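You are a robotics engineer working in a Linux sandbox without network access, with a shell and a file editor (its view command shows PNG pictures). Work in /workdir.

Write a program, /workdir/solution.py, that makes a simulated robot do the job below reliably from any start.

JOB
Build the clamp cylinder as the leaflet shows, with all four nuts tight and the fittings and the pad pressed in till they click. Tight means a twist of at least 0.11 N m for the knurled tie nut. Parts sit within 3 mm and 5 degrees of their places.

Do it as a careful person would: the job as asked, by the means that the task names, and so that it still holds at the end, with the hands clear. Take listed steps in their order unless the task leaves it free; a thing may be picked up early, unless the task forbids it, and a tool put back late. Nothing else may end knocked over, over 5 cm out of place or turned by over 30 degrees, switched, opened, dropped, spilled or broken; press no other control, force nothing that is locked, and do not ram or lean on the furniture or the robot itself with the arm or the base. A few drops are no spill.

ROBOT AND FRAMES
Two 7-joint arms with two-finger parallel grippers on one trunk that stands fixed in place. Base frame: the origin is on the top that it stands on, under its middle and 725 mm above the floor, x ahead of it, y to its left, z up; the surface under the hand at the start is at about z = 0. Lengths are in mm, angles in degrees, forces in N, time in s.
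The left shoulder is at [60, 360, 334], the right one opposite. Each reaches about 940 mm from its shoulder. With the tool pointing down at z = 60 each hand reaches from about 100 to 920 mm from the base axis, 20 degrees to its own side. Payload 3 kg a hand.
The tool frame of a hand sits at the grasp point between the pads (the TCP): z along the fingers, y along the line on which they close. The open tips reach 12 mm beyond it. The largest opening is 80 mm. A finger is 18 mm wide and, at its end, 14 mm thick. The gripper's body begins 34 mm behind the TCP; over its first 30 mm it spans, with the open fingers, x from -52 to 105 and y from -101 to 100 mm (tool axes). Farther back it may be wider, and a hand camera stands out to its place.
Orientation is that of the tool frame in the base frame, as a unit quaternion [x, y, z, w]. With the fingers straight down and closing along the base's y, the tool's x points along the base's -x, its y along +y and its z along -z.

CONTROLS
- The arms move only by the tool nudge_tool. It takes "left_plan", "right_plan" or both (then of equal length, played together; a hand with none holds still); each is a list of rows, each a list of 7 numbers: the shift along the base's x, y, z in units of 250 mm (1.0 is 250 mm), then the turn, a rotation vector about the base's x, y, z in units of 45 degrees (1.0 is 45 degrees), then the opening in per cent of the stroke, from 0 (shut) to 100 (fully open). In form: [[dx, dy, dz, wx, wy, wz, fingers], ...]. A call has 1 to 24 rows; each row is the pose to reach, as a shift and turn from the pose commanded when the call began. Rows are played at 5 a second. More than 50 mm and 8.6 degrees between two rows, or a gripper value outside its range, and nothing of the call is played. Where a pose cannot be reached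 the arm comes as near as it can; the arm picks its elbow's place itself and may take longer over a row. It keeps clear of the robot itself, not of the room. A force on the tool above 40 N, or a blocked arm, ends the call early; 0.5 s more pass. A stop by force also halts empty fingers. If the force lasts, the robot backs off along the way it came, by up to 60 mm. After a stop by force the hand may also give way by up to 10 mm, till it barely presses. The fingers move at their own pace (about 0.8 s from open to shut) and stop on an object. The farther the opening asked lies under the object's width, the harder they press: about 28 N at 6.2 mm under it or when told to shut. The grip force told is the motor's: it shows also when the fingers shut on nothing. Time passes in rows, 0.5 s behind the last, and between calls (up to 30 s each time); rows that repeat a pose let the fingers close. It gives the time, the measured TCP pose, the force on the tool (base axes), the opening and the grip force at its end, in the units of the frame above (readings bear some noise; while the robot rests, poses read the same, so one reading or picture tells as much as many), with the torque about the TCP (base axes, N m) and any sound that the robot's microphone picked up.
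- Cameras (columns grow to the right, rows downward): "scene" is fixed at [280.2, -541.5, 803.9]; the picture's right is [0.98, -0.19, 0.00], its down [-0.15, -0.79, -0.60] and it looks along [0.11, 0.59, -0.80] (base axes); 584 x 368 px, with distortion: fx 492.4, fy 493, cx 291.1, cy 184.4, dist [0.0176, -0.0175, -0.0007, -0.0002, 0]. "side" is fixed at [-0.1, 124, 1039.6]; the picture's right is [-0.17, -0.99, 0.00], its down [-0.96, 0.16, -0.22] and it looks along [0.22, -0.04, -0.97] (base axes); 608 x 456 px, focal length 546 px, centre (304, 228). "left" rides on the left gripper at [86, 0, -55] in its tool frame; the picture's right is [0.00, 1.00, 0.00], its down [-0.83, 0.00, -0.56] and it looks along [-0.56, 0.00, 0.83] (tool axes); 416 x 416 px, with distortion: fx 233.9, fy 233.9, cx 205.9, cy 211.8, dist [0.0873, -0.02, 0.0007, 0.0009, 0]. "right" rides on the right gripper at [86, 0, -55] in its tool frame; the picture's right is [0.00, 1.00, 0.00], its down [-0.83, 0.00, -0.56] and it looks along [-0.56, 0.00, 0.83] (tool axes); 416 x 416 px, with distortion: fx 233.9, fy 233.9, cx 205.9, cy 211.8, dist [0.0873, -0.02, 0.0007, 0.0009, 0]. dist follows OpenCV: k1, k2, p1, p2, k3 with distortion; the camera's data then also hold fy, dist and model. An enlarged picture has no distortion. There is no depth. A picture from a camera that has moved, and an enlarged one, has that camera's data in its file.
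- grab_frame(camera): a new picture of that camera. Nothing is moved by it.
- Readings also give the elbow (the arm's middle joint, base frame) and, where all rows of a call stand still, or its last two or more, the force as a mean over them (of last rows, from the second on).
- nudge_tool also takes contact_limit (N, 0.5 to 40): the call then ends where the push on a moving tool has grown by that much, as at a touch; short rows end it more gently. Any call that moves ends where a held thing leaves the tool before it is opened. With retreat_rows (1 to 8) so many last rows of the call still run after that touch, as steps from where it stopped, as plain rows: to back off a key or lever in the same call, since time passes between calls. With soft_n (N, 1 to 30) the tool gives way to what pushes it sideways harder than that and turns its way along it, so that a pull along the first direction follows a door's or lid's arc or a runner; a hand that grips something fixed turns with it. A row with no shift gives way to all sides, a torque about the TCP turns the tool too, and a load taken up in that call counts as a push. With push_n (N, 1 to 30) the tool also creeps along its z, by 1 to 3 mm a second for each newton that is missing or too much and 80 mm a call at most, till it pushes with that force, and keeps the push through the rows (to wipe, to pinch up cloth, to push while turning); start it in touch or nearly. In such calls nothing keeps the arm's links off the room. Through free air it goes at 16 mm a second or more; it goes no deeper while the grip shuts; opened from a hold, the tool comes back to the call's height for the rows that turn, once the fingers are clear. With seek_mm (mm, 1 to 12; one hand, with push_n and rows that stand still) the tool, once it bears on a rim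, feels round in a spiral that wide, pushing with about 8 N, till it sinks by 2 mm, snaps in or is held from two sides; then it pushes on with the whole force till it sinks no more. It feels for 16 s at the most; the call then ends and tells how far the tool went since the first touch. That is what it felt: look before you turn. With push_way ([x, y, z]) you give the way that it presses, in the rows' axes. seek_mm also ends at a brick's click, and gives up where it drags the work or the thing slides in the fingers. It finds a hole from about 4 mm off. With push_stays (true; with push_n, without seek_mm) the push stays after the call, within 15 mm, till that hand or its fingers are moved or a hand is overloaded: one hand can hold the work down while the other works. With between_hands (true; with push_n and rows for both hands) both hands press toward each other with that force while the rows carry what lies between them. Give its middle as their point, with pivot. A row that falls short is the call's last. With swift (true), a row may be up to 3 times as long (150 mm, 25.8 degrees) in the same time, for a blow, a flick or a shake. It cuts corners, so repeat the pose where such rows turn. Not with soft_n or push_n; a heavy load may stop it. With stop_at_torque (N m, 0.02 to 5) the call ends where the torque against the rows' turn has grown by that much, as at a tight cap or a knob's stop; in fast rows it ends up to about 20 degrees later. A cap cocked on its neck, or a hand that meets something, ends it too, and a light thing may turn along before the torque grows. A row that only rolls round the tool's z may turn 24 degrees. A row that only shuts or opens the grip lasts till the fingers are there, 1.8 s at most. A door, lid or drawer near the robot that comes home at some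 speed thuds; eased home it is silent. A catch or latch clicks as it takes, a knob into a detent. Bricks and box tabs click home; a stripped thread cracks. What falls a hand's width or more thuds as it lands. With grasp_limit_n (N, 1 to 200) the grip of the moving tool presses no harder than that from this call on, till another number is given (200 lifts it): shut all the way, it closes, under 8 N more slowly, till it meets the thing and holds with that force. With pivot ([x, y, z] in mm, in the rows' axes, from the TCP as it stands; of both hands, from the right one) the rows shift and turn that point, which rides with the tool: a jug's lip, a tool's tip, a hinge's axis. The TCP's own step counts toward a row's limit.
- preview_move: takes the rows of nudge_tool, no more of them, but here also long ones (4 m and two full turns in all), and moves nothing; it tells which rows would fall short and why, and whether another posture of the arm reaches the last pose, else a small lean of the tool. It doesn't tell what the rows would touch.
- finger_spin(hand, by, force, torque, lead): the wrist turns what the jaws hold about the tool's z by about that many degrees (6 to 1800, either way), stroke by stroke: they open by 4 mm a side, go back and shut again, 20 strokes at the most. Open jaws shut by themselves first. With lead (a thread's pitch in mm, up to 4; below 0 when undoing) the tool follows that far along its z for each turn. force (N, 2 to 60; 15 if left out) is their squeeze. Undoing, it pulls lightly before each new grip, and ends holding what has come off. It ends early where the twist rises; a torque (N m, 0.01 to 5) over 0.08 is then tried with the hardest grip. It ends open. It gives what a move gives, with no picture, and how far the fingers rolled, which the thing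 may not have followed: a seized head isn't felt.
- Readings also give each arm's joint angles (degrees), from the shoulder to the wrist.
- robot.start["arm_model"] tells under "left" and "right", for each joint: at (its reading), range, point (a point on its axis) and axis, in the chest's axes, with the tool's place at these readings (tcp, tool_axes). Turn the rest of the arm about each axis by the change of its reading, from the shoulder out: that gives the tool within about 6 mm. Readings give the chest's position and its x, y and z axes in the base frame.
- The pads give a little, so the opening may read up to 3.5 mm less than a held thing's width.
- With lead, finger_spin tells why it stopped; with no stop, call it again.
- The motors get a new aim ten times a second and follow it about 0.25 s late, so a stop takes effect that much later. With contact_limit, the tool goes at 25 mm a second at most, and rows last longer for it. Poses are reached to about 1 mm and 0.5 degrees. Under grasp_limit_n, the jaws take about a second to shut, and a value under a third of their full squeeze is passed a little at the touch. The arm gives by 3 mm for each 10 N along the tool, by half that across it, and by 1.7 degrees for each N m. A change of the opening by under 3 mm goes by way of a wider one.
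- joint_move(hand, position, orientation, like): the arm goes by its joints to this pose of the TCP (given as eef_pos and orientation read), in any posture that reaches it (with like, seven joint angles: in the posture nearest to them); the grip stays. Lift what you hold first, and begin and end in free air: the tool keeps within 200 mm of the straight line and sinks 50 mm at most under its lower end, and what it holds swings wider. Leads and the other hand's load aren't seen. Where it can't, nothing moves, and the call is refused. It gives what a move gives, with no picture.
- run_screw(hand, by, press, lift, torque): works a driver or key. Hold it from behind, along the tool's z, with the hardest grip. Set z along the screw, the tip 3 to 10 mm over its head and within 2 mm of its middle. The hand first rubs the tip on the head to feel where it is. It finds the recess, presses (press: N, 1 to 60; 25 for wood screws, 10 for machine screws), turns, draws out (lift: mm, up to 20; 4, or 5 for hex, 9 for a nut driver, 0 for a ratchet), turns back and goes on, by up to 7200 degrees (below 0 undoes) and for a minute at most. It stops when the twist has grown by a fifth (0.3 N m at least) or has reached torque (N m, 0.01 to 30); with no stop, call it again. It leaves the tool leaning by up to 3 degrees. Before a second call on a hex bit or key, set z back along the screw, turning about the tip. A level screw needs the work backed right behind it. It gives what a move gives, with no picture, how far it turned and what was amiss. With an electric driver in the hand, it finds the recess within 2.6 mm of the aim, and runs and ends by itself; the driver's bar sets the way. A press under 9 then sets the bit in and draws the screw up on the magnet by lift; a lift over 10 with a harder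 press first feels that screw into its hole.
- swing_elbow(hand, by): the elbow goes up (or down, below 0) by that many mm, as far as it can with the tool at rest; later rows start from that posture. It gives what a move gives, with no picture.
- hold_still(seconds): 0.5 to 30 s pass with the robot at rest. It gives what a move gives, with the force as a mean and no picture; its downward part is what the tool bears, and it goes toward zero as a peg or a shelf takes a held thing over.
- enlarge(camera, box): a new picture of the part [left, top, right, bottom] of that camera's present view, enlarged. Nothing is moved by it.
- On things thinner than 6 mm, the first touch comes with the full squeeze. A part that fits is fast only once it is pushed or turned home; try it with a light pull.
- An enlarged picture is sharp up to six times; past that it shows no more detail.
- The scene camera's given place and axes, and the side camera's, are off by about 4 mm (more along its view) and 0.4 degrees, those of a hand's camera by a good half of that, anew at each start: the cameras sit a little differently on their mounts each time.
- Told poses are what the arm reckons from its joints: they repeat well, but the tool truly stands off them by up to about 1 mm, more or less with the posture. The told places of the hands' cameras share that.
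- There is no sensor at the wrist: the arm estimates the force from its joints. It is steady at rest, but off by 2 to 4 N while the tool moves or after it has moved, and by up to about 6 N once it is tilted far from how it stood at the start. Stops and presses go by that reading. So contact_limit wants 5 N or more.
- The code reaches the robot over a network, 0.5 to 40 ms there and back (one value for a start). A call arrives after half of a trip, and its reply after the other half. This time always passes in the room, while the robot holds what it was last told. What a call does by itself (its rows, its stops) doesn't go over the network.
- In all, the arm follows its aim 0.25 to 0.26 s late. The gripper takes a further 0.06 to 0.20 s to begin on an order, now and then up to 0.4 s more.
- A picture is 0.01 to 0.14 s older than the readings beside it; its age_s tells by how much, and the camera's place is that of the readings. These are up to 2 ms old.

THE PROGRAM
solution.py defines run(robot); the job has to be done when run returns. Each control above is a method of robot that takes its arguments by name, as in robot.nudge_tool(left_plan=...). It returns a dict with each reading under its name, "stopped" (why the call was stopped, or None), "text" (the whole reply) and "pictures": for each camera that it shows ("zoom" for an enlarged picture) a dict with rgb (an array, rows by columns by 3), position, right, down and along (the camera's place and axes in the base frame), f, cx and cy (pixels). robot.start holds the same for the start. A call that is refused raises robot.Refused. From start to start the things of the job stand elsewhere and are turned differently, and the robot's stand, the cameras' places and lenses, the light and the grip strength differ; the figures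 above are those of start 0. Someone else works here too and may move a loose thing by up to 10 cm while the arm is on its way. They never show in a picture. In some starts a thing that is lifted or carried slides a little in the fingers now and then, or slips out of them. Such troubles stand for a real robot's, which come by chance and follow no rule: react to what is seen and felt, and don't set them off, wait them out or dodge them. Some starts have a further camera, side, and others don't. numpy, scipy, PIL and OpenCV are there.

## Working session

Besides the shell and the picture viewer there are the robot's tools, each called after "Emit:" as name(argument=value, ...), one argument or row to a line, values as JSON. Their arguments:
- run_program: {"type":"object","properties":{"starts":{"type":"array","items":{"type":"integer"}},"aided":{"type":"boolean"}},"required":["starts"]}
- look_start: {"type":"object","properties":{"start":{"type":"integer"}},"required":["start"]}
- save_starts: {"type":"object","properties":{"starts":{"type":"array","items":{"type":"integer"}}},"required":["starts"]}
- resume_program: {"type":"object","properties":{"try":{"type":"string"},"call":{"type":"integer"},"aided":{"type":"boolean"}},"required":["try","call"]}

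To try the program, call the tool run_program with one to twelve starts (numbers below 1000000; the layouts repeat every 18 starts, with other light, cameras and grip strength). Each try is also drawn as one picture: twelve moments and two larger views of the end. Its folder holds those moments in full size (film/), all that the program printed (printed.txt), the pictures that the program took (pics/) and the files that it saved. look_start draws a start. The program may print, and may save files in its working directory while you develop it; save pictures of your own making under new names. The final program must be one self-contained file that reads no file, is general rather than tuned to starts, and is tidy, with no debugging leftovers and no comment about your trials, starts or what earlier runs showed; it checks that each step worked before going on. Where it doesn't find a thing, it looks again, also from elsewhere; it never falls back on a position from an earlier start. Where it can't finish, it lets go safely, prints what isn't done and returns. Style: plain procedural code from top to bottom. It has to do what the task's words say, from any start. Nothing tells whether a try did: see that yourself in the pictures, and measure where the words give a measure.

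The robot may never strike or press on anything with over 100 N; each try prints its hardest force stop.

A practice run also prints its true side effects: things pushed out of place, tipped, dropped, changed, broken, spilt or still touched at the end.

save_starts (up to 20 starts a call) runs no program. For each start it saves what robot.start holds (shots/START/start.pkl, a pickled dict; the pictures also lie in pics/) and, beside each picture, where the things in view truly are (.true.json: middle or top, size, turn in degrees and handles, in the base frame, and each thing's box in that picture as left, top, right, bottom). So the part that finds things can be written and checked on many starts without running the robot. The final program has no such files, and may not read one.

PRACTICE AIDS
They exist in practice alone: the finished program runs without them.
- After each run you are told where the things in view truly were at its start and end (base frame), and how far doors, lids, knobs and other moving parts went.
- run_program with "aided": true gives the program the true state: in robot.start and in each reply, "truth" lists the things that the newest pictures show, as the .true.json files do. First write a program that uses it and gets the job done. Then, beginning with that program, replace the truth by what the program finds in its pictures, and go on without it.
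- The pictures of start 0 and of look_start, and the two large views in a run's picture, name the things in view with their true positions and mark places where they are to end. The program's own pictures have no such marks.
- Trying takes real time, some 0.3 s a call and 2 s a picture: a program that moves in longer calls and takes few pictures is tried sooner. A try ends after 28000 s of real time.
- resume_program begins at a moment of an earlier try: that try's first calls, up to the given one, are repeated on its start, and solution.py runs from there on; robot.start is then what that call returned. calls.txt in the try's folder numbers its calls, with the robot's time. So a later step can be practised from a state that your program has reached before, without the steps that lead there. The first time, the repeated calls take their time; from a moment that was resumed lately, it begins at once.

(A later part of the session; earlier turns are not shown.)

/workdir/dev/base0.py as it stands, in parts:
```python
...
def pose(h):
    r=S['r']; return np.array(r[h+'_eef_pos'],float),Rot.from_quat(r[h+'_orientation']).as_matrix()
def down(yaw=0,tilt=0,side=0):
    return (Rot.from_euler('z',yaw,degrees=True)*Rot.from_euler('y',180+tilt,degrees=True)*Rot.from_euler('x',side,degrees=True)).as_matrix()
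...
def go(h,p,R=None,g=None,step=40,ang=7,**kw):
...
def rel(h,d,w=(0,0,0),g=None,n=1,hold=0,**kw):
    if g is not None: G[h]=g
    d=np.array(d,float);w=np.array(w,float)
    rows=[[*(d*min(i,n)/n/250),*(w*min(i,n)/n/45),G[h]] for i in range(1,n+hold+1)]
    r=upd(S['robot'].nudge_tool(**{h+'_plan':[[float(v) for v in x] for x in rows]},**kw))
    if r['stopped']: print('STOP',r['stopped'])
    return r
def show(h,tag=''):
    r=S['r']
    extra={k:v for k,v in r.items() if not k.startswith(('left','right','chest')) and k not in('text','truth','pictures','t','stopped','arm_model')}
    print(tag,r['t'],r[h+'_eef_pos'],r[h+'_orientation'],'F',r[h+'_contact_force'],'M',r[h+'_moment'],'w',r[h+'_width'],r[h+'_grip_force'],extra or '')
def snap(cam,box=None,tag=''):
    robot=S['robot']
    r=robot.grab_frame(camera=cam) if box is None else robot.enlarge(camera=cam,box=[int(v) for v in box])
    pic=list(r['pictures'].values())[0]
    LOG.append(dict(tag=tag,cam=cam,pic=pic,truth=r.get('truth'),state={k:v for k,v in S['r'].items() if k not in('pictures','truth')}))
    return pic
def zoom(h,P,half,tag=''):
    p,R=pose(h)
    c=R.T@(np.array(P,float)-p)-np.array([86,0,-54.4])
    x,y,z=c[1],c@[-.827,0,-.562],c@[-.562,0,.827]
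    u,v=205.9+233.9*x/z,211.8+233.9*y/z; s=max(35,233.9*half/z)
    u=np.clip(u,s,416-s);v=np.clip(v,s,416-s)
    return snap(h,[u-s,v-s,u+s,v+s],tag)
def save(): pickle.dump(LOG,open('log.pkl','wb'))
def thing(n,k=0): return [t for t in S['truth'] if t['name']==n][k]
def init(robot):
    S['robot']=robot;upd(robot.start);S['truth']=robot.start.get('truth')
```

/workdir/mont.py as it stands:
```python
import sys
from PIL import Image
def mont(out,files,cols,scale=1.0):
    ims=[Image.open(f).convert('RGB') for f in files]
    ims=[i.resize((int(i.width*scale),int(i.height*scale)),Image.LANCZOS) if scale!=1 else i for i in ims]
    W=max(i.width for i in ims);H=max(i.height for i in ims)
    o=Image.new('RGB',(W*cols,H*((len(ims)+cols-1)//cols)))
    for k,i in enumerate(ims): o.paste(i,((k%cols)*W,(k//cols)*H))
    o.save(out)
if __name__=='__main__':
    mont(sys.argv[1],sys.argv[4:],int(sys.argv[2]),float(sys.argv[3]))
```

```bash
cd /workdir; ls runs/003_start0/ runs/003_start0/pics | tr '\n' ' '; python3 mont.py pics/a.png 4 1.1 $(ls runs/003_start0/pics/*.png | grep -v /000_)
```

```text
runs/003_start0/: calls.txt film film.png log.pkl pics printed.txt solution.py  runs/003_start0/pics: 000_left.json 000_left.png 000_right.json 000_right.png 000_scene.json 000_scene.png 000_side.json 000_side.png 004_zoom.json 004_zoom.png 005_zoom.json 005_zoom.png 007_zoom.json 007_zoom.png 008_zoom.json 008_zoom.png 009_right.json 009_right.png 010_zoom.json 010_zoom.png 012_zoom.json 012_zoom.png 013_zoom.json 013_zoom.png 016_zoom.json 016_zoom.png 023_zoom.json 023_zoom.png 029_zoom.json 029_zoom.png 033_zoom.json 033_zoom.png 038_zoom.json 038_zoom.png 043_zoom.json 043_zoom.png 
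```

View /workdir/pics/a.png

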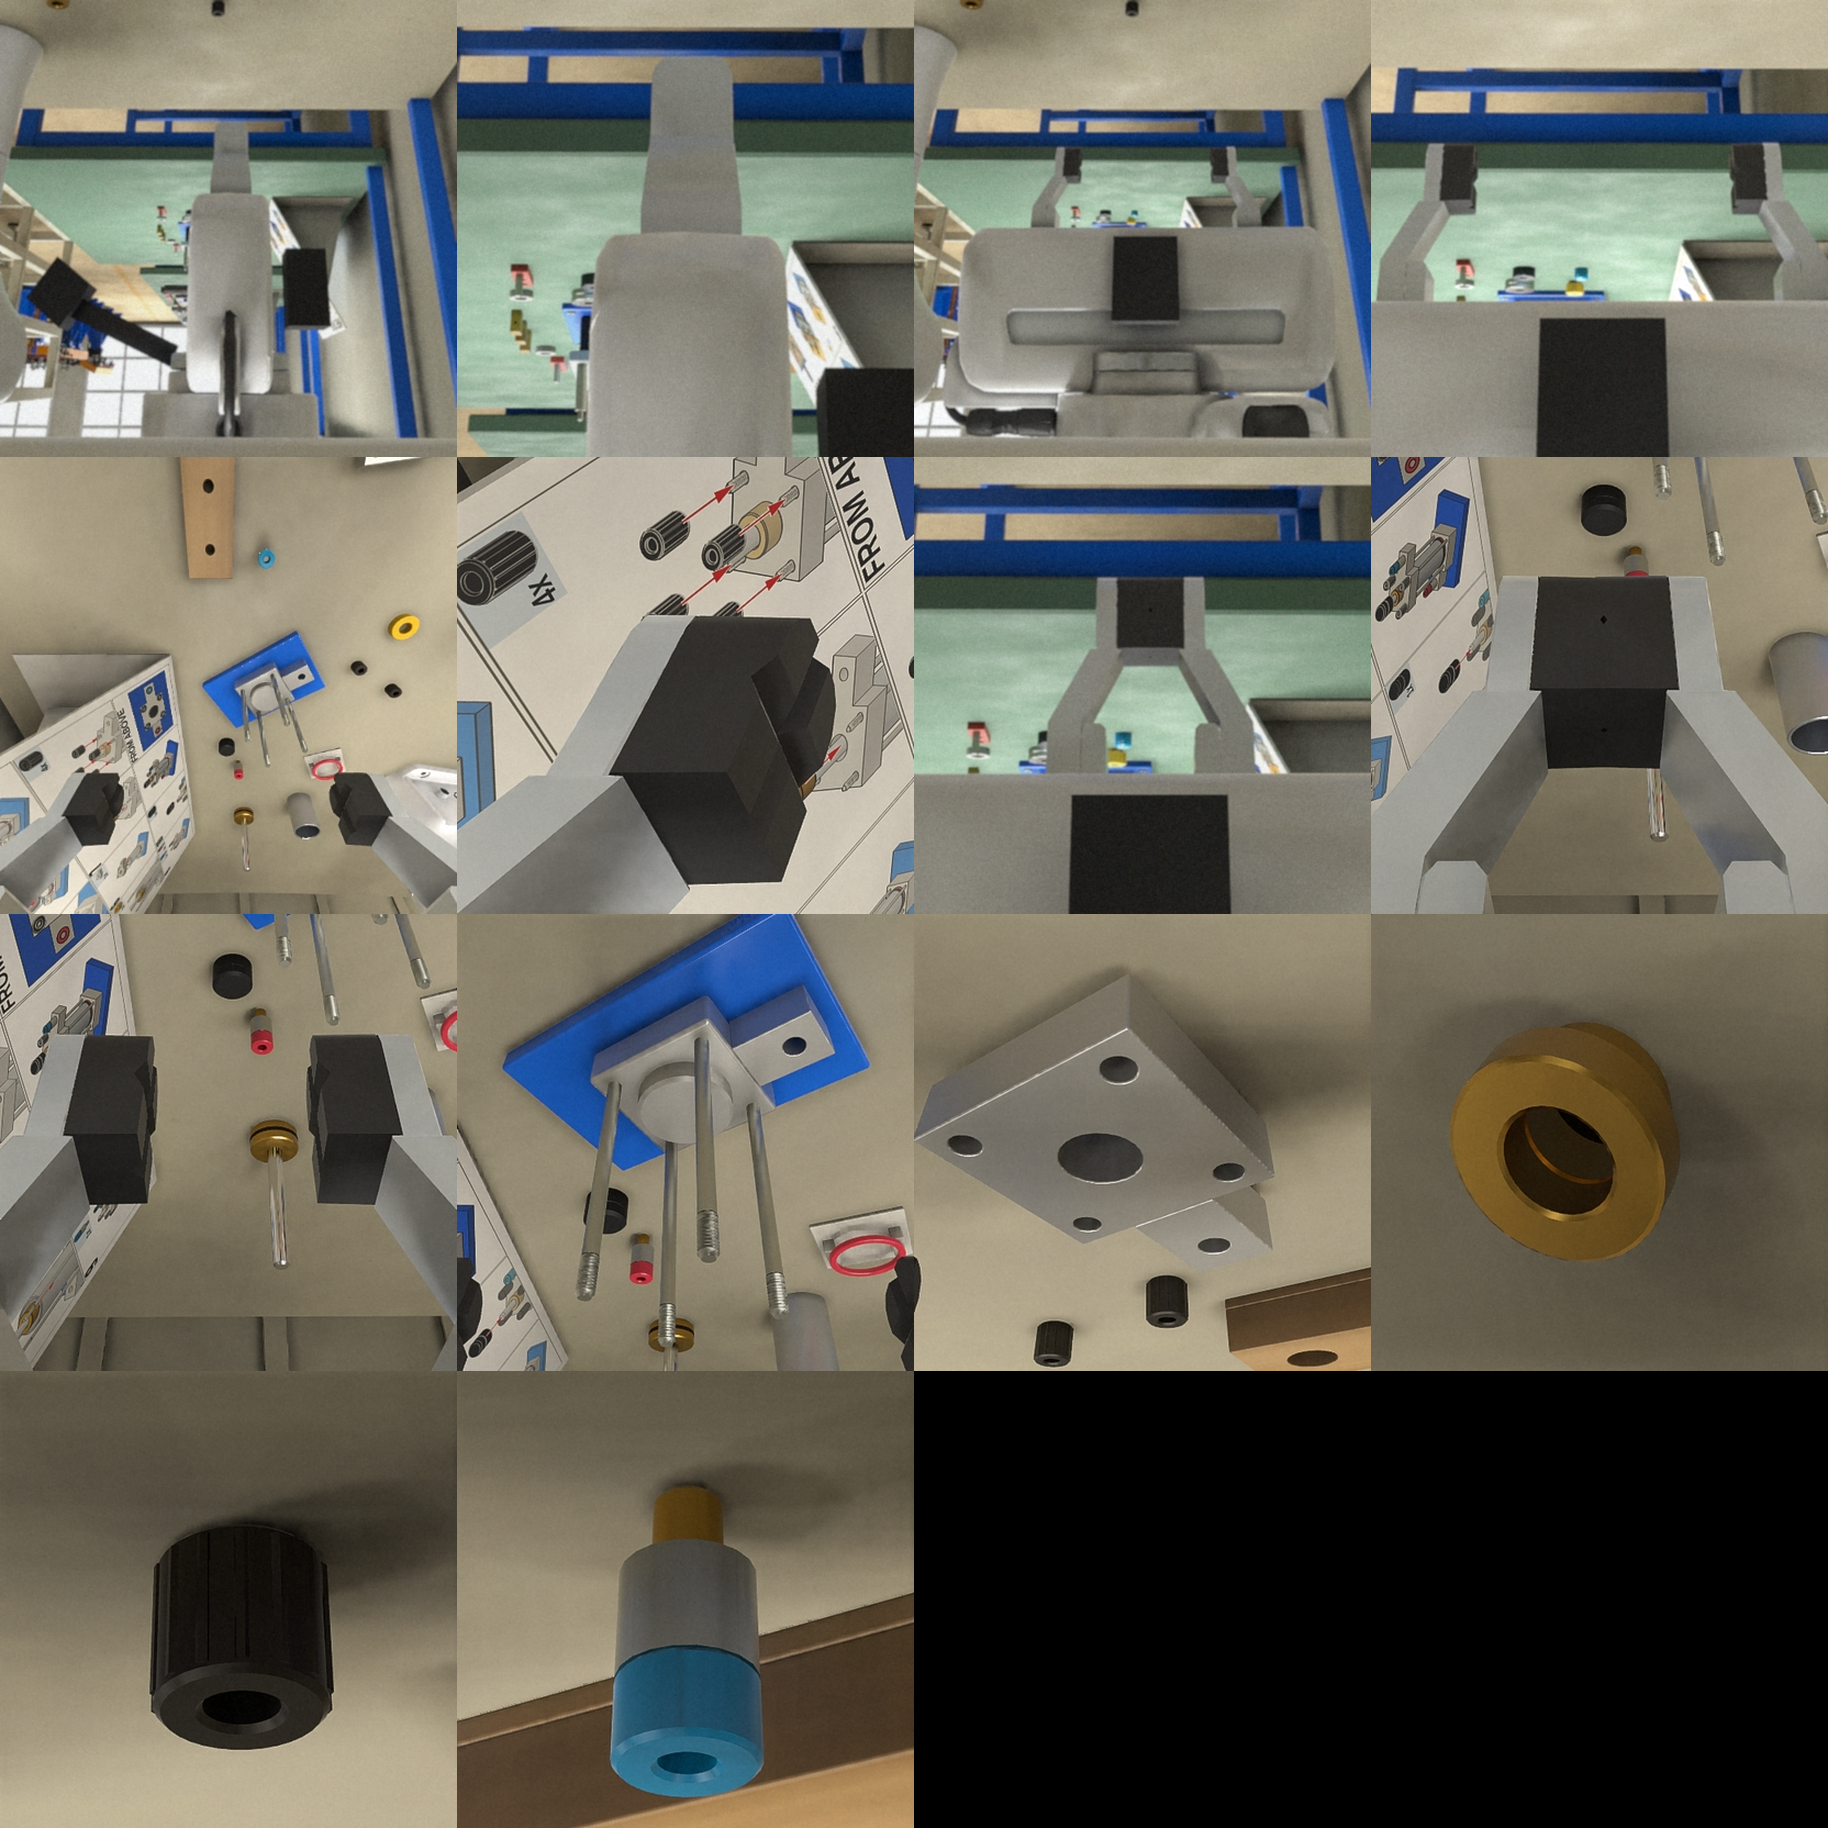

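```bash
cd /workdir; python3 - <<'E'
import pickle,numpy as np
from scipy.spatial.transform import Rotation as Rot
np.set_printoptions(precision=3,suppress=True)
L=pickle.load(open('runs/003_start0/log.pkl','rb'))
for e in L:
    h=e['cam'];s=e['state'];p=e['pic']
    R=Rot.from_quat(s[h+'_orientation']).as_matrix()
    print(e['tag'],R.T@(p['position']-s[h+'_eef_pos']),R.T@p['along'],R.T@p['right'],p['f'],p['cx'],p['cy'],p['age_s'])
E
cat dev/base0.py - > solution.py <<'E'
def view(h,c,yaw,tilt,dist,hf,tag,off=0):
    R=down(yaw,tilt)
    a=np.radians(34.2-off)
    ray=R@np.array([-np.sin(a),0,np.cos(a)])
    p=np.array(c)-ray*dist-R@np.array([86,0,-54.4])
    q,_=pose(h)
    if q[2]<140: go(h,[q[0],q[1],150])
    go(h,[p[0],p[1],max(p[2],150)],R)
    if p[2]<150: go(h,p,R)
    rel(h,[0,0,0]);
    zoom(h,c,hf,tag)
def fingers(h):
    for g,boxes in ((100,([45,275,125,355],[290,275,370,355])),(0,([166,275,246,355],))):
        rel(h,[0,0,0],g=g);rel(h,[0,0,0]);show(h)
        for b in boxes: snap(h,b,'finger')
    rel(h,[0,0,0],g=100)
def run(robot):
    init(robot)
    go('left',[380,450,330],down(0))
    go('right',[500,-380,250],down(0,20)); fingers('right')
    f=thing('cylinder foot')['centre'][:2]
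    for yaw in (0,90,170): view('right',f+[20],yaw,0,230,100,'foot',22)
    view('right',f+[100],90,0,130,45,'foot',22)
    view('right',f+[30],60,0,180,60,'foot',30)
    c=thing('cylinder head')['centre']
    view('right',c,0,10,170,55,'head',24);view('right',c,80,0,170,60,'head',10)
    c=thing('rod bush')['centre']
    view('right',c,170,-25,130,22,'bush',8)
    c=thing('fitting block')['centre']
    view('right',c,90,10,170,80,'block',24)
    go('right',[400,-380,250],down(0))
    go('left',[330,560,250],down(0,20)); fingers('left')
    for yaw in (0,-90,-150): view('left',f+[20],yaw,0,230,100,'foot',22)
    c=thing('barrel gasket')['centre']
    view('left',c,-90,10,170,45,'gasket',24);view('left',c,-150,-20,170,45,'gasket',8)
    c=thing('cylinder barrel')['centre']
    view('left',c,-120,10,190,35,'barrel',24);view('left',c,-100,-10,190,45,'barrel',8)
    c=thing('piston')['centre']
    view('left',c,-90,10,190,35,'piston',24);view('left',c,-90,-25,200,65,'piston',8)
    view('left',thing('pressure pad')['centre'],-120,-5,150,22,'pad',8)
    view('left',thing('red air fitting')['centre'],-120,-10,150,22,'red',8)
    view('left',thing('buffer ring')['centre'],-90,-5,150,22,'buffer',8)
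    save()
E
```

```text
gr side [ 86.036  -0.2   -54.489] [-0.561 -0.     0.828] [0.001 1.    0.001] 573.0 210.2 -68.6 0.037
gr side [ 86.036  -0.2   -54.489] [-0.561 -0.     0.828] [0.001 1.    0.001] 1403.0 213.5 -386.3 0.047
gr front [ 86.036  -0.2   -54.489] [-0.561  0.     0.828] [0.001 1.    0.001] 573.0 210.2 -68.6 0.035
gr front [ 86.036  -0.2   -54.489] [-0.561  0.     0.828] [0.001 1.    0.001] 1128.4 210.0 -268.7 0.032
open [ 86.002   0.04  -54.301] [-0.563  0.001  0.827] [-0.001  1.    -0.002] 233.9 205.9 211.8 0.051
finger l [ 86.001   0.14  -54.301] [-0.563  0.001  0.827] [-0.002  1.    -0.002] 914.8 699.6 -142.7 0.028
gr front [ 86.036  -0.2   -54.489] [-0.561  0.     0.828] [0.001 1.    0.001] 1403.0 213.5 -386.3 0.031
finger shut [ 86.001  -0.103 -54.401] [-0.562  0.002  0.827] [ 0.001  1.    -0.002] 655.9 210.5 -97.2 0.027
finger 30 [ 86.001  -0.103 -54.401] [-0.562  0.002  0.827] [ 0.001  1.    -0.002] 579.6 210.3 -71.9 0.044
cylinder foot [ 86.05   -0.103 -54.3  ] [-0.563  0.001  0.826] [-0.     1.    -0.001] 471.2 206.1 163.5 0.045
cylinder head [ 85.435  -0.226 -54.492] [-0.561 -0.001  0.828] [-0.001  1.     0.   ] 531.0 212.3 119.2 0.031
rod bush [ 85.559  -0.347 -54.107] [-0.562 -0.001  0.827] [-0.     1.     0.001] 1418.9 675.8 786.9 0.024
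knurled tie nut [ 85.308  -0.249 -54.533] [-0.561 -0.     0.828] [-0.  1.  0.] 1395.1 207.2 -176.1 0.051
blue air fitting [ 85.389  -0.443 -54.275] [-0.562  0.001  0.827] [ 0.     1.    -0.001] 1149.1 214.9 -109.9 0.028
```

Emit:
run_program(
  starts=[0],
  aided=true,
)

```text
start 0: the program ran to its end; ended at 96 s after 99 calls; force stops 0; side effects: none; picture: runs/004_start0/film.png
truly, at the start (base frame, mm): cylinder foot middle [328.0, 106.0, 60.0], turned 33.0 degrees; barrel gasket middle [209.0, 270.0, 14.0], turned -68.0 degrees; cylinder barrel middle [237.0, 374.0, 30.0], turned 56.0 degrees; piston middle [342.0, 418.0, 50.0], turned -70.0 degrees; buffer ring middle [174.0, 27.0, 5.0], turned -60.0 degrees; cylinder head middle [260.0, -141.0, 10.0], turned 5.0 degrees; rod bush middle [189.0, -208.0, 11.0], turned 134.0 degrees; knurled tie nut middle [348.0, -183.0, 7.0], turned 98.0 degrees; knurled tie nut middle [154.0, 115.0, 7.0], turned -101.0 degrees; knurled tie nut middle [209.0, 80.0, 7.0], turned -123.0 degrees; knurled tie nut middle [364.0, -246.0, 7.0], turned 89.0 degrees; red air fitting middle [357.0, 268.0, 16.0], turned -72.0 degrees; blue air fitting middle [342.0, -48.0, 16.0], turned -55.0 degrees; pressure pad middle [377.0, 224.0, 9.0], turned -92.0 degrees; cylinder leaflet middle [542.0, 274.0, 133.0], turned -89.0 degrees; fitting block middle [395.0, -100.0, 10.0], turned -90.0 degrees
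truly, at the end (base frame, mm): cylinder foot middle [328.0, 106.0, 60.0], turned 33.0 degrees; barrel gasket middle [209.0, 270.0, 14.0], turned -68.0 degrees; cylinder barrel middle [237.0, 374.0, 30.0], turned 56.0 degrees; piston middle [342.0, 418.0, 50.0], turned -70.0 degrees; buffer ring middle [174.0, 27.0, 5.0], turned -60.0 degrees; cylinder head middle [260.0, -141.0, 10.0], turned 5.0 degrees; rod bush middle [189.0, -208.0, 11.0], turned 134.0 degrees; knurled tie nut middle [348.0, -183.0, 7.0], turned 98.0 degrees; knurled tie nut middle [154.0, 115.0, 7.0], turned -101.0 degrees; knurled tie nut middle [209.0, 80.0, 7.0], turned -123.0 degrees; knurled tie nut middle [364.0, -246.0, 7.0], turned 89.0 degrees; red air fitting middle [357.0, 268.0, 16.0], turned -72.0 degrees; blue air fitting middle [342.0, -48.0, 16.0], turned -55.0 degrees; pressure pad middle [377.0, 224.0, 9.0], turned -92.0 degrees; fitting block middle [395.0, -100.0, 10.0], turned -90.0 degrees; gasket rest middle [209.0, 270.0, 6.0], turned -68.0 degrees
 4.7 [499.8, -380.8, 250.2] [-0.001, 0.985, 0.0, -0.173] F [1.7, -0.4, -1.4] M [0.07, 0.35, -0.06] w 80.1 0.0 
 7.0 [499.8, -380.7, 250.2] [-0.001, 0.985, 0.0, -0.173] F [1.6, -0.2, -1.3] M [0.06, 0.37, -0.06] w 0.0 22.1 
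 55.2 [330.1, 559.4, 250.2] [0.0, 0.985, 0.0, -0.175] F [-2.2, -4.4, 0.3] M [0.25, -0.22, 0.01] w 80.1 0.1 
 57.3 [330.1, 559.4, 250.2] [0.0, 0.985, 0.0, -0.175] F [-2.6, -4.2, 0.3] M [0.23, -0.26, 0.02] w 0.0 14.2
```

```bash
cd /workdir; python3 mont.py pics/a.png 5 0.9 $(ls runs/004_start0/pics/*.png | grep -v /000_ | sed -n '1,12p;16,40p')
```

```text
(no output)
```

View /workdir/pics/a.png

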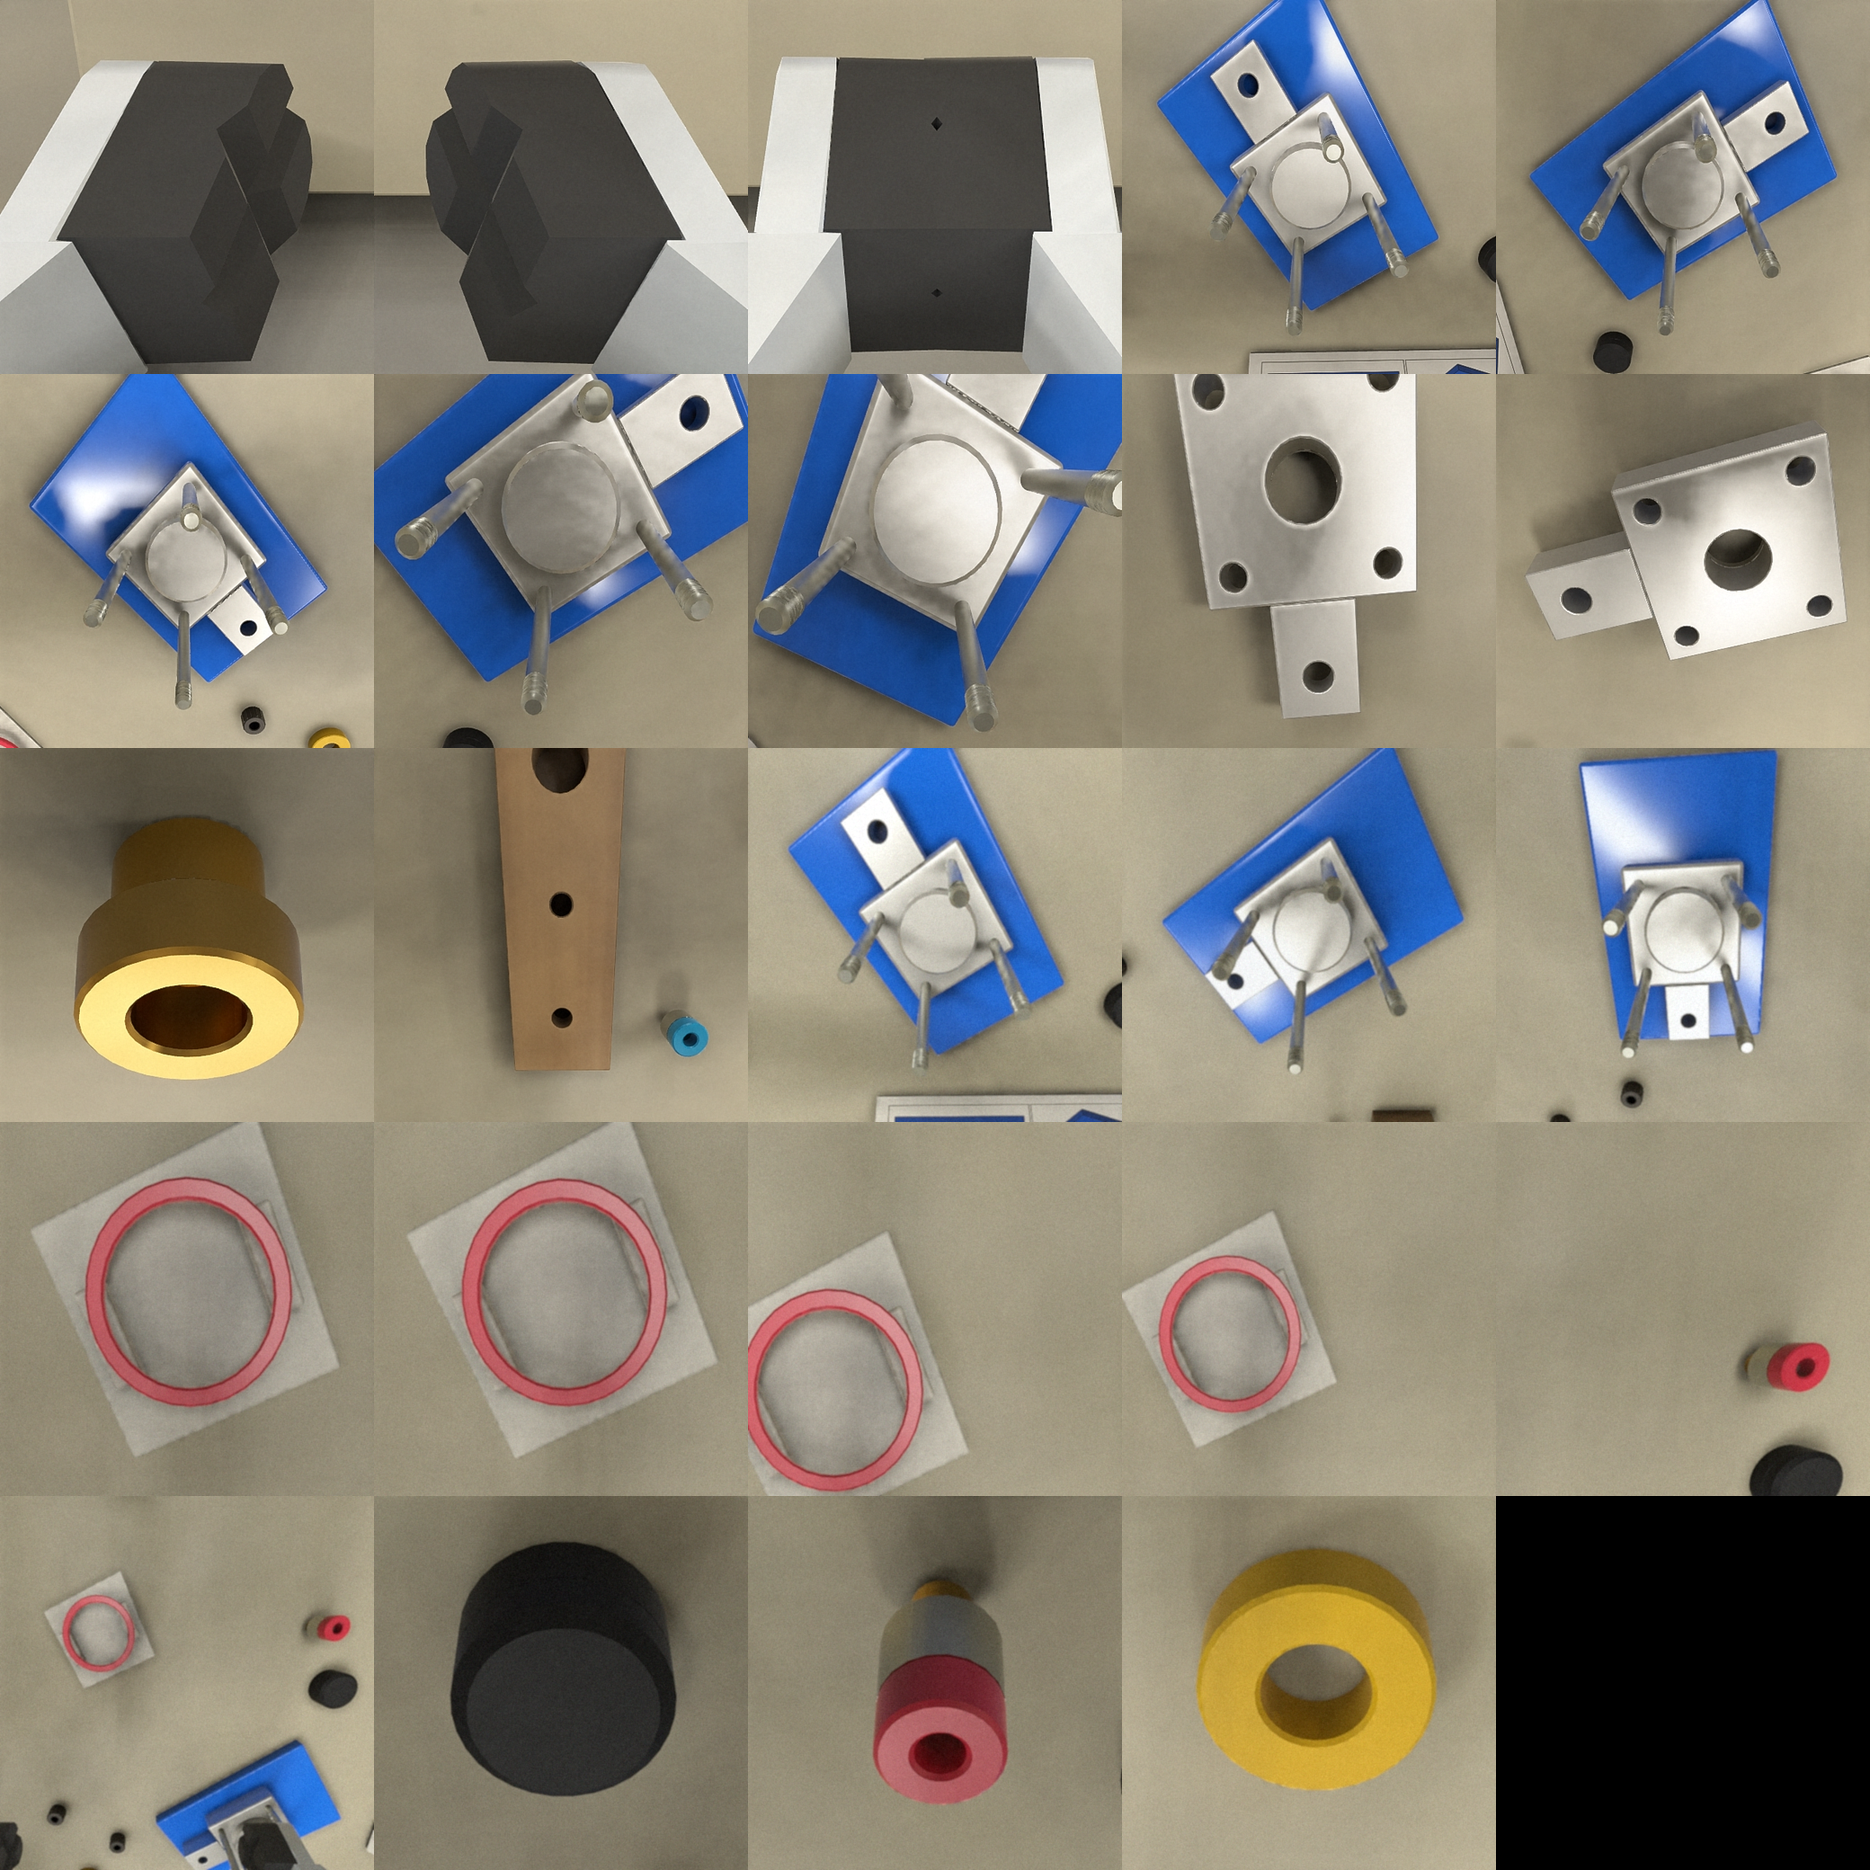

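```bash
cd /workdir; python3 - <<'E'
import pickle,numpy as np
from scipy.spatial.transform import Rotation as Rot
np.set_printoptions(precision=2,suppress=True)
L=pickle.load(open('runs/004_start0/log.pkl','rb'))
for i,e in enumerate(L):
    h=e['cam'];s=e['state'];p=e['pic']
    R=Rot.from_quat(s[h+'_orientation']).as_matrix()
    print(i,h,e['tag'],R.T@(p['position']-s[h+'_eef_pos']),s[h+'_eef_pos'],s[h+'_joint angles'],s[h+'_contact_force'])
print(L[19]['state']['text'])
print(L[22]['state']['text'])
E
ls -la --time-style=full-iso runs/004_start0/ | head; cat runs/004_start0/calls.txt | head -30 | tr '\n' ';'
```

```text
0 right finger [ 85.34  -0.05 -54.38] [499.8, -380.8, 250.2] [7.8, -1.0, -10.1, 129.8, -1.1, 71.1, -1.9] [1.7, -0.4, -1.4]
1 right finger [ 85.34  -0.05 -54.38] [499.8, -380.8, 250.2] [7.8, -1.0, -10.1, 129.8, -1.1, 71.1, -1.9] [1.7, -0.4, -1.4]
2 right finger [ 85.34  -0.15 -54.38] [499.8, -380.7, 250.2] [7.8, -1.0, -10.1, 129.8, -1.0, 71.1, -1.9] [1.6, -0.2, -1.3]
3 right foot [ 85.63  -0.52 -54.29] [365.1, 106.2, 190.0] [37.5, 13.3, 19.5, 125.0, -5.9, 42.6, 61.0] [0.3, -0.4, 0.1]
4 right foot [ 85.94  -0.11 -54.53] [328.1, 143.4, 190.8] [30.4, 16.7, 32.2, 122.3, -12.7, 43.7, -19.5] [1.1, -0.9, 0.3]
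5 right foot [ 85.76   0.57 -54.36] [291.6, 113.5, 190.2] [20.7, 11.2, 43.2, 131.2, -11.8, 41.1, -97.6] [1.4, 0.6, -0.1]
6 right foot [ 86.08   0.03 -54.48] [327.3, 163.7, 172.7] [36.0, 21.2, 27.8, 118.3, -13.9, 43.9, -17.6] [-0.4, -1.0, 0.4]
7 right foot [ 86.12  -0.24 -53.99] [364.8, 169.1, 155.1] [39.9, 25.3, 21.0, 113.7, -12.9, 43.1, 8.5] [-1.5, 0.1, 0.3]
8 right head [ 85.43  -0.21 -54.41] [334.7, -141.2, 111.3] [24.8, -1.9, 13.0, 159.5, 12.2, 31.1, 26.6] [0.7, -0.4, 1.0]
9 right head [ 85.85  -0.04 -54.36] [262.6, -125.6, 110.1] [40.2, -9.7, 10.9, 172.3, 6.2, 17.0, -34.9] [1.1, 0.6, 0.0]
10 right bush [ 85.77   0.54 -54.27] [189.1, -208.4, 79.6] [-28.0, -70.8, 93.5, 172.7, 86.3, 95.3, -189.6] [1.7, 0.1, -0.7]
11 right block [ 85.84   0.25 -54.54] [394.3, -25.5, 111.0] [2.2, 18.8, 42.9, 136.0, -31.0, 41.7, -19.8] [0.8, -0.6, -0.8]
12 left finger [ 85.84   0.4  -54.25] [330.1, 559.4, 250.2] [-22.5, -20.7, -8.6, 151.0, -14.1, 67.9, -22.8] [-2.2, -4.4, 0.3]
13 left finger [ 85.84   0.4  -54.25] [330.1, 559.4, 250.2] [-22.5, -20.7, -8.6, 151.0, -14.1, 67.9, -22.8] [-2.2, -4.4, 0.3]
14 left finger [ 85.84   0.4  -54.25] [330.1, 559.4, 250.2] [-22.5, -20.7, -8.6, 151.0, -14.1, 67.8, -22.8] [-2.6, -4.2, 0.3]
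15 left foot [ 85.49   0.36 -54.47] [365.1, 106.5, 190.3] [9.6, -13.6, 31.9, 155.6, 12.1, 36.4, 31.1] [-3.4, -1.1, 1.8]
16 left foot [ 86.12  -0.35 -54.32] [328.6, 67.9, 190.4] [25.6, -12.6, 23.0, 155.8, 8.3, 36.1, -48.8] [-2.0, -1.3, 2.7]
17 left foot [ 85.69  -0.39 -54.4 ] [295.1, 87.9, 190.6] [34.8, -18.9, 16.0, 162.2, 8.6, 36.3, -107.0] [-0.5, -1.7, 1.1]
18 left gasket [ 86.1   -0.21 -54.18] [213.2, 189.9, 139.9] [-2.7, -98.7, 89.5, 173.7, 80.1, 99.3, -89.3] [-1.2, -1.3, -1.6]
19 left gasket [ 86.11  -0.14 -54.13] [213.5, 191.2, 150.0] [-3.6, -98.7, 86.6, 173.7, 77.6, 99.7, -91.7] [-1.4, -1.5, -1.5]
20 left barrel [ 85.92  -0.33 -54.27] [214.8, 192.1, 150.0] [-3.9, -98.6, 86.6, 173.7, 77.6, 99.6, -92.0] [-2.2, -2.3, -1.8]
21 left barrel [ 85.85  -0.03 -54.38] [216.0, 193.2, 149.9] [-4.2, -98.5, 86.6, 173.7, 77.6, 99.5, -92.3] [-2.2, -1.8, -0.9]
22 left piston [ 86.06  -0.15 -54.37] [229.6, 206.7, 152.5] [-8.8, -98.6, 86.1, 173.7, 76.9, 99.3, -97.0] [-2.5, -1.9, -0.4]
23 left piston [ 85.76  -0.43 -54.51] [230.9, 207.7, 152.5] [-9.2, -98.6, 86.1, 173.7, 76.9, 99.2, -97.3] [-3.9, -1.9, 0.2]
24 left pad [ 85.9   -0.48 -54.42] [370.8, 213.2, 90.7] [-56.0, -54.5, 95.8, 158.2, 83.5, 59.3, -150.9] [-1.4, -1.1, -0.3]
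25 left red [ 86.02  -0.42 -54.31] [354.7, 263.2, 98.5] [-59.3, -49.7, 89.9, 163.0, 80.0, 61.1, -159.3] [-2.5, -1.6, 1.7]
26 left buffer [ 85.95   0.13 -54.64] [174.6, 15.0, 86.2] [-14.0, -38.9, 101.6, 157.3, 80.8, 38.3, -74.1] [-1.6, -2.3, 1.1]
t: 76.6
left_eef_pos: [213.5, 191.2, 150.0]
left_orientation: [0.722, 0.686, 0.057, -0.064]
left_contact_force: [-1.4, -1.5, -1.5]
left_mean force: [-1.44, -1.43, -1.42]
left_moment: [0.25, -0.19, 0.02]
left_width: 80.1
left_grip_force: 0.0
left_joint angles: [-3.6, -98.7, 86.6, 173.7, 77.6, 99.7, -91.7]
left_elbow: [-247.0, 257.8, 291.1]
right_eef_pos: [399.7, -380.2, 250.9]
right_orientation: [-0.003, 1.0, -0.001, 0.001]
right_contact_force: [1.2, 0.7, 0.0]
right_mean force: [1.16, 0.67, 0.03]
right_moment: [-0.1, 0.3, 0.04]
right_width: 80.1
right_grip_force: 0.0
right_joint angles: [-24.3, -33.1, 22.5, 161.6, 15.6, 50.4, -15.6]
right_elbow: [-26.1, -286.0, 640.0]
left joints allow a turn about the tool's z of: [110.0, -210.0]
chest position: [-0.0, 0.0, 334.1]
chest axes: [[1.0, 0.0, 0.0], [0.0, 1.0, 0.0], [0.0, 0.0, 1.0]]
t: 81.7
left_eef_pos: [229.6, 206.7, 152.5]
left_orientation: [0.722, 0.686, 0.054, -0.068]
left_contact_force: [-2.5, -1.9, -0.4]
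left_mean force: [-2.57, -1.91, -0.46]
left_moment: [0.17, -0.36, 0.05]
left_width: 80.1
left_grip_force: 0.1
left_joint angles: [-8.8, -98.6, 86.1, 173.7, 76.9, 99.3, -97.0]
left_elbow: [-237.0, 231.0, 291.9]
right_eef_pos: [399.8, -380.2, 250.9]
right_orientation: [-0.003, 1.0, -0.001, 0.001]
right_contact_force: [1.1, 0.7, 0.4]
right_mean force: [0.98, 0.72, 0.38]
right_moment: [-0.05, 0.27, -0.01]
right_width: 80.1
right_grip_force: 0.0
right_joint angles: [-24.3, -33.1, 22.5, 161.6, 15.6, 50.4, -15.6]
right_elbow: [-26.1, -286.0, 640.0]
left joints allow a turn about the tool's z of: [110.0, -210.0]
chest position: [-0.0, 0.0, 334.1]
chest axes: [[1.0, 0.0, 0.0], [0.0, 1.0, 0.0], [0.0, 0.0, 1.0]]
total 15096
drwxr-xr-x 4 agent agent     4096 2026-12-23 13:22:25.772200365 +0000 .
drwxr-xr-x 5 agent agent     4096 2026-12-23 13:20:28.928195437 +0000 ..
-rw-r--r-- 1 agent agent     1979 1970-01-01 00:00:00.000000000 +0000 calls.txt
drwxr-xr-x 2 agent agent     4096 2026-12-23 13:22:25.760200365 +0000 film
-rw-r--r-- 1 agent agent  1281952 1970-01-01 00:00:00.000000000 +0000 film.png
-rw-r--r-- 1 agent agent 14140561 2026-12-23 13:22:18.064200040 +0000 log.pkl
drwxr-xr-x 2 agent agent     4096 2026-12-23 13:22:18.050508411 +0000 pics
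-rw-r--r-- 1 agent agent      438 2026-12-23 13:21:32.928836848 +0000 printed.txt
-rw-r--r-- 1 agent agent     4566 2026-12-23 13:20:28.933762395 +0000 solution.py
1 1.1 s nudge_tool;2 3.3 s nudge_tool;3 4.0 s nudge_tool;4 4.7 s nudge_tool;5 4.7 s enlarge;6 4.7 s enlarge;7 6.2 s nudge_tool;8 7.0 s nudge_tool;9 7.0 s enlarge;10 8.5 s nudge_tool;11 12.3 s nudge_tool;12 13.8 s nudge_tool;13 13.8 s enlarge;14 16.9 s nudge_tool;15 17.7 s nudge_tool;16 17.7 s enlarge;17 20.7 s nudge_tool;18 21.4 s nudge_tool;19 21.4 s enlarge;20 24.3 s nudge_tool;21 25.0 s nudge_tool;22 25.1 s enlarge;23 26.6 s nudge_tool;24 27.3 s nudge_tool;25 27.3 s enlarge;26 29.6 s nudge_tool;27 30.4 s nudge_tool;28 31.1 s nudge_tool;29 31.1 s enlarge;30 31.8 s nudge_tool;
```

```bash
cd /workdir; cat > dev/meas.py <<'E'
import pickle,numpy as np,cv2
from scipy.spatial.transform import Rotation as Rot
from scipy.optimize import least_squares
np.set_printoptions(precision=2,suppress=True,linewidth=160)
MOUNT=np.array([85.9,0,-54.35]); a=np.radians(34.17)
MR=np.array([[0,1,0],[-np.cos(a),0,-np.sin(a)],[-np.sin(a),0,np.cos(a)]]).T
def campose(pic,c=np.zeros(6)):
    R=np.array([pic['right'],pic['down'],pic['along']]).T
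    Rt=R@MR.T
    return pic['position']+Rt@c[:3], Rt@Rot.from_rotvec(np.radians(c[3:])).as_matrix()@MR
def toolpose(pic):
    R=np.array([pic['right'],pic['down'],pic['along']]).T@MR.T
    return pic['position']-R@MOUNT,R
def proj(pic,P,c=np.zeros(6)):
    p,R=campose(pic,c);q=(P-p)@R
    return np.stack([pic['cx']+pic['f']*q[...,0]/q[...,2],pic['cy']+pic['f']*q[...,1]/q[...,2]],-1)-0.5
def seg(a,b,n=14):
    a=np.array(a,float);b=np.array(b,float);t=np.linspace(.08,.92,n)[:,None]
    return np.hstack([a+(b-a)*t,np.tile((b-a)/np.linalg.norm(b-a),(n,1))])
def rect(x0,x1,y0,y1,z,n=14):
    c=[(x0,y0,z),(x1,y0,z),(x1,y1,z),(x0,y1,z)]
    return np.vstack([seg(c[i],c[(i+1)%4],n) for i in range(4)])
def circ(x,y,z,r,n=24):
    t=np.arange(n)*2*np.pi/n
    return np.stack([x+r*np.cos(t),y+r*np.sin(t),z+0*t,-np.sin(t),np.cos(t),0*t],1)
def place(M,x,y,z,yaw):
    R=Rot.from_euler('z',yaw,degrees=True).as_matrix()
    return np.hstack([M[:,:3]@R.T+[x,y,z],M[:,3:]@R.T])
def match(pic,M,c,w):
    u=proj(pic,M[:,:3],c);t=proj(pic,M[:,:3]+.01*M[:,3:],c)-u;t/=np.linalg.norm(t,axis=1)[:,None];n=t[:,::-1]*[1,-1]
    im=cv2.GaussianBlur(pic['rgb'].astype(np.float32),(0,0),.8)
    s=np.arange(-w-1,w+1.01,.25)
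    q=(u[:,None]+s[None,:,None]*n[:,None]).astype(np.float32)
    pr=cv2.remap(im,q[...,0],q[...,1],cv2.INTER_CUBIC,borderMode=cv2.BORDER_REPLICATE)
    g=np.linalg.norm(pr[:,4:]-pr[:,:-4],axis=2);s=s[2:-2]
    k=np.argmax(g*np.exp(-.3*(s/w)**2),1);gm=g[np.arange(len(k)),k]
    ok=(gm>6)&(k>1)&(k<len(s)-2)&(u>3).all(1)&(u<412).all(1)
    return u+s[k][:,None]*n,n,ok*np.minimum(gm/20,1)
def draw(pic,M,c,S=2):
    im=cv2.resize(pic['rgb'],None,fx=S,fy=S,interpolation=cv2.INTER_CUBIC)
    for u in (proj(pic,M[:,:3],c)+.5)*S-.5:
        if (abs(u)<2000).all(): cv2.circle(im,tuple(int(v*16) for v in u),14,(0,255,0),-1,cv2.LINE_AA,4)
    return im
def tile(ims,cols,f='/workdir/pics/a.png'):
    ims=list(ims)+[ims[0]*0]*(-len(ims)%cols)
    cv2.imwrite(f,np.vstack([np.hstack(ims[i:i+cols]) for i in range(0,len(ims),cols)])[...,::-1])
def bundle(P,free,obs,ws=(10,6,4,3,2,2),prior={}):
    """obs: list of (pic, model fn(P), cal fn(P))"""
    P=dict(P);P0=dict(P)
    for w in ws:
        m=[match(pic,f(P),cf(P),w) for pic,f,cf in obs]
        def res(x):
            Q=dict(P,**dict(zip(free,x)))
            return np.concatenate([((proj(pic,f(Q)[:,:3],cf(Q))-u)*n).sum(1)*wt for (pic,f,cf),(u,n,wt) in zip(obs,m)]+[[(Q[k]-P0[k])/prior.get(k,20) for k in free]])
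        r=least_squares(res,[P[k] for k in free],loss='cauchy',f_scale=w/4,x_scale=1.0)
        P.update(zip(free,r.x))
    print({k:round(float(P[k]),2) for k in free},'med res',np.median(abs(r.fun[r.fun!=0])).round(2))
    return P
E
cat > dev/m1.py <<'E'
from meas import *
L=pickle.load(open('/workdir/runs/004_start0/log.pkl','rb'));L3=pickle.load(open('/workdir/runs/003_start0/log.pkl','rb'))
P=dict(px=70,py=45,pz=10,b=29,bz=30,lx=62,ly=13,lz=30,hx=49,hr=4.5,sr=18,sz=38,t=22,tz=119,tr=2)
for h in 'rl':
    P.update({h+'x':328,h+'y_':106,h+'z_':0,h+'a':33});P.update({h+'c%d'%i:0 for i in range(6)})
P['lx']=328;P['lug']=62
def foot(h):
    def f(P):
        M=[rect(-P['px'],P['px'],-P['py'],P['py'],P['pz'],20),rect(-P['b'],P['b'],-P['b'],P['b'],P['bz']),rect(-P['lug'],-29,-P['ly'],P['ly'],P['lz'],8),circ(-P['hx'],0,P['lz'],P['hr']),circ(0,0,P['sz'],P['sr'],40)]
        M+=[circ(a*P['t'],b*P['t'],P['tz'],P['tr'],10) for a in(1,-1) for b in(1,-1)]
        return place(np.vstack(M),P[h+'x'],P[h+'y_'],P[h+'z_'],P[h+'a'])
    return f
cal=lambda h:(lambda P:np.array([P[h+'c%d'%i] for i in range(6)]))
obs=[(e['pic'],foot(e['cam'][0]),cal(e['cam'][0])) for e in L+L3 if 'foot' in e['tag']]
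fr=[h+k for h in 'rl' for k in ['x','y_','a','c0','c1','c2']]
P=bundle(P,fr+['pz','bz','lz'],obs,(12,10,8))
fr+=[h+'c%d'%i for h in 'rl' for i in (3,4,5)]
P=bundle(P,fr+'px py pz b bz lug ly lz hx hr sr sz t tz tr'.split(),obs,(8,6,4,3,2,2))
pickle.dump(P,open('P.pkl','wb'))
tile([draw(p,f(P),c(P),1.5) for p,f,c in [obs[i] for i in (0,3,4,5,7,8)]],3)
E
cd dev; python3 m1.py
```

```text
{'rx': 328.35, 'ry_': 105.71, 'ra': 32.74, 'rc0': 0.4, 'rc1': -0.05, 'rc2': 1.49, 'lx': 327.87, 'ly_': 107.08, 'la': 32.59, 'lc0': 0.89, 'lc1': -0.65, 'lc2': -4.3, 'pz': 12.04, 'bz': 29.79, 'lz': 31.75} med res 1.39
{'rx': 328.25, 'ry_': 106.06, 'ra': 32.85, 'rc0': 0.17, 'rc1': -0.03, 'rc2': 10.66, 'lx': 327.94, 'ly_': 107.08, 'la': 25.42, 'lc0': 0.69, 'lc1': 6.25, 'lc2': 5.7, 'rc3': 0.03, 'rc4': -0.17, 'rc5': -0.13, 'lc3': 0.16, 'lc4': -0.35, 'lc5': 7.38, 'px': 69.12, 'py': 44.32, 'pz': 6.29, 'b': 27.51, 'bz': 25.99, 'lug': 61.27, 'ly': 11.63, 'lz': 24.79, 'hx': 49.68, 'hr': 4.5, 'sr': 18.07, 'sz': 34.41, 't': 21.19, 'tz': 111.73, 'tr': 2.06} med res 0.28
```

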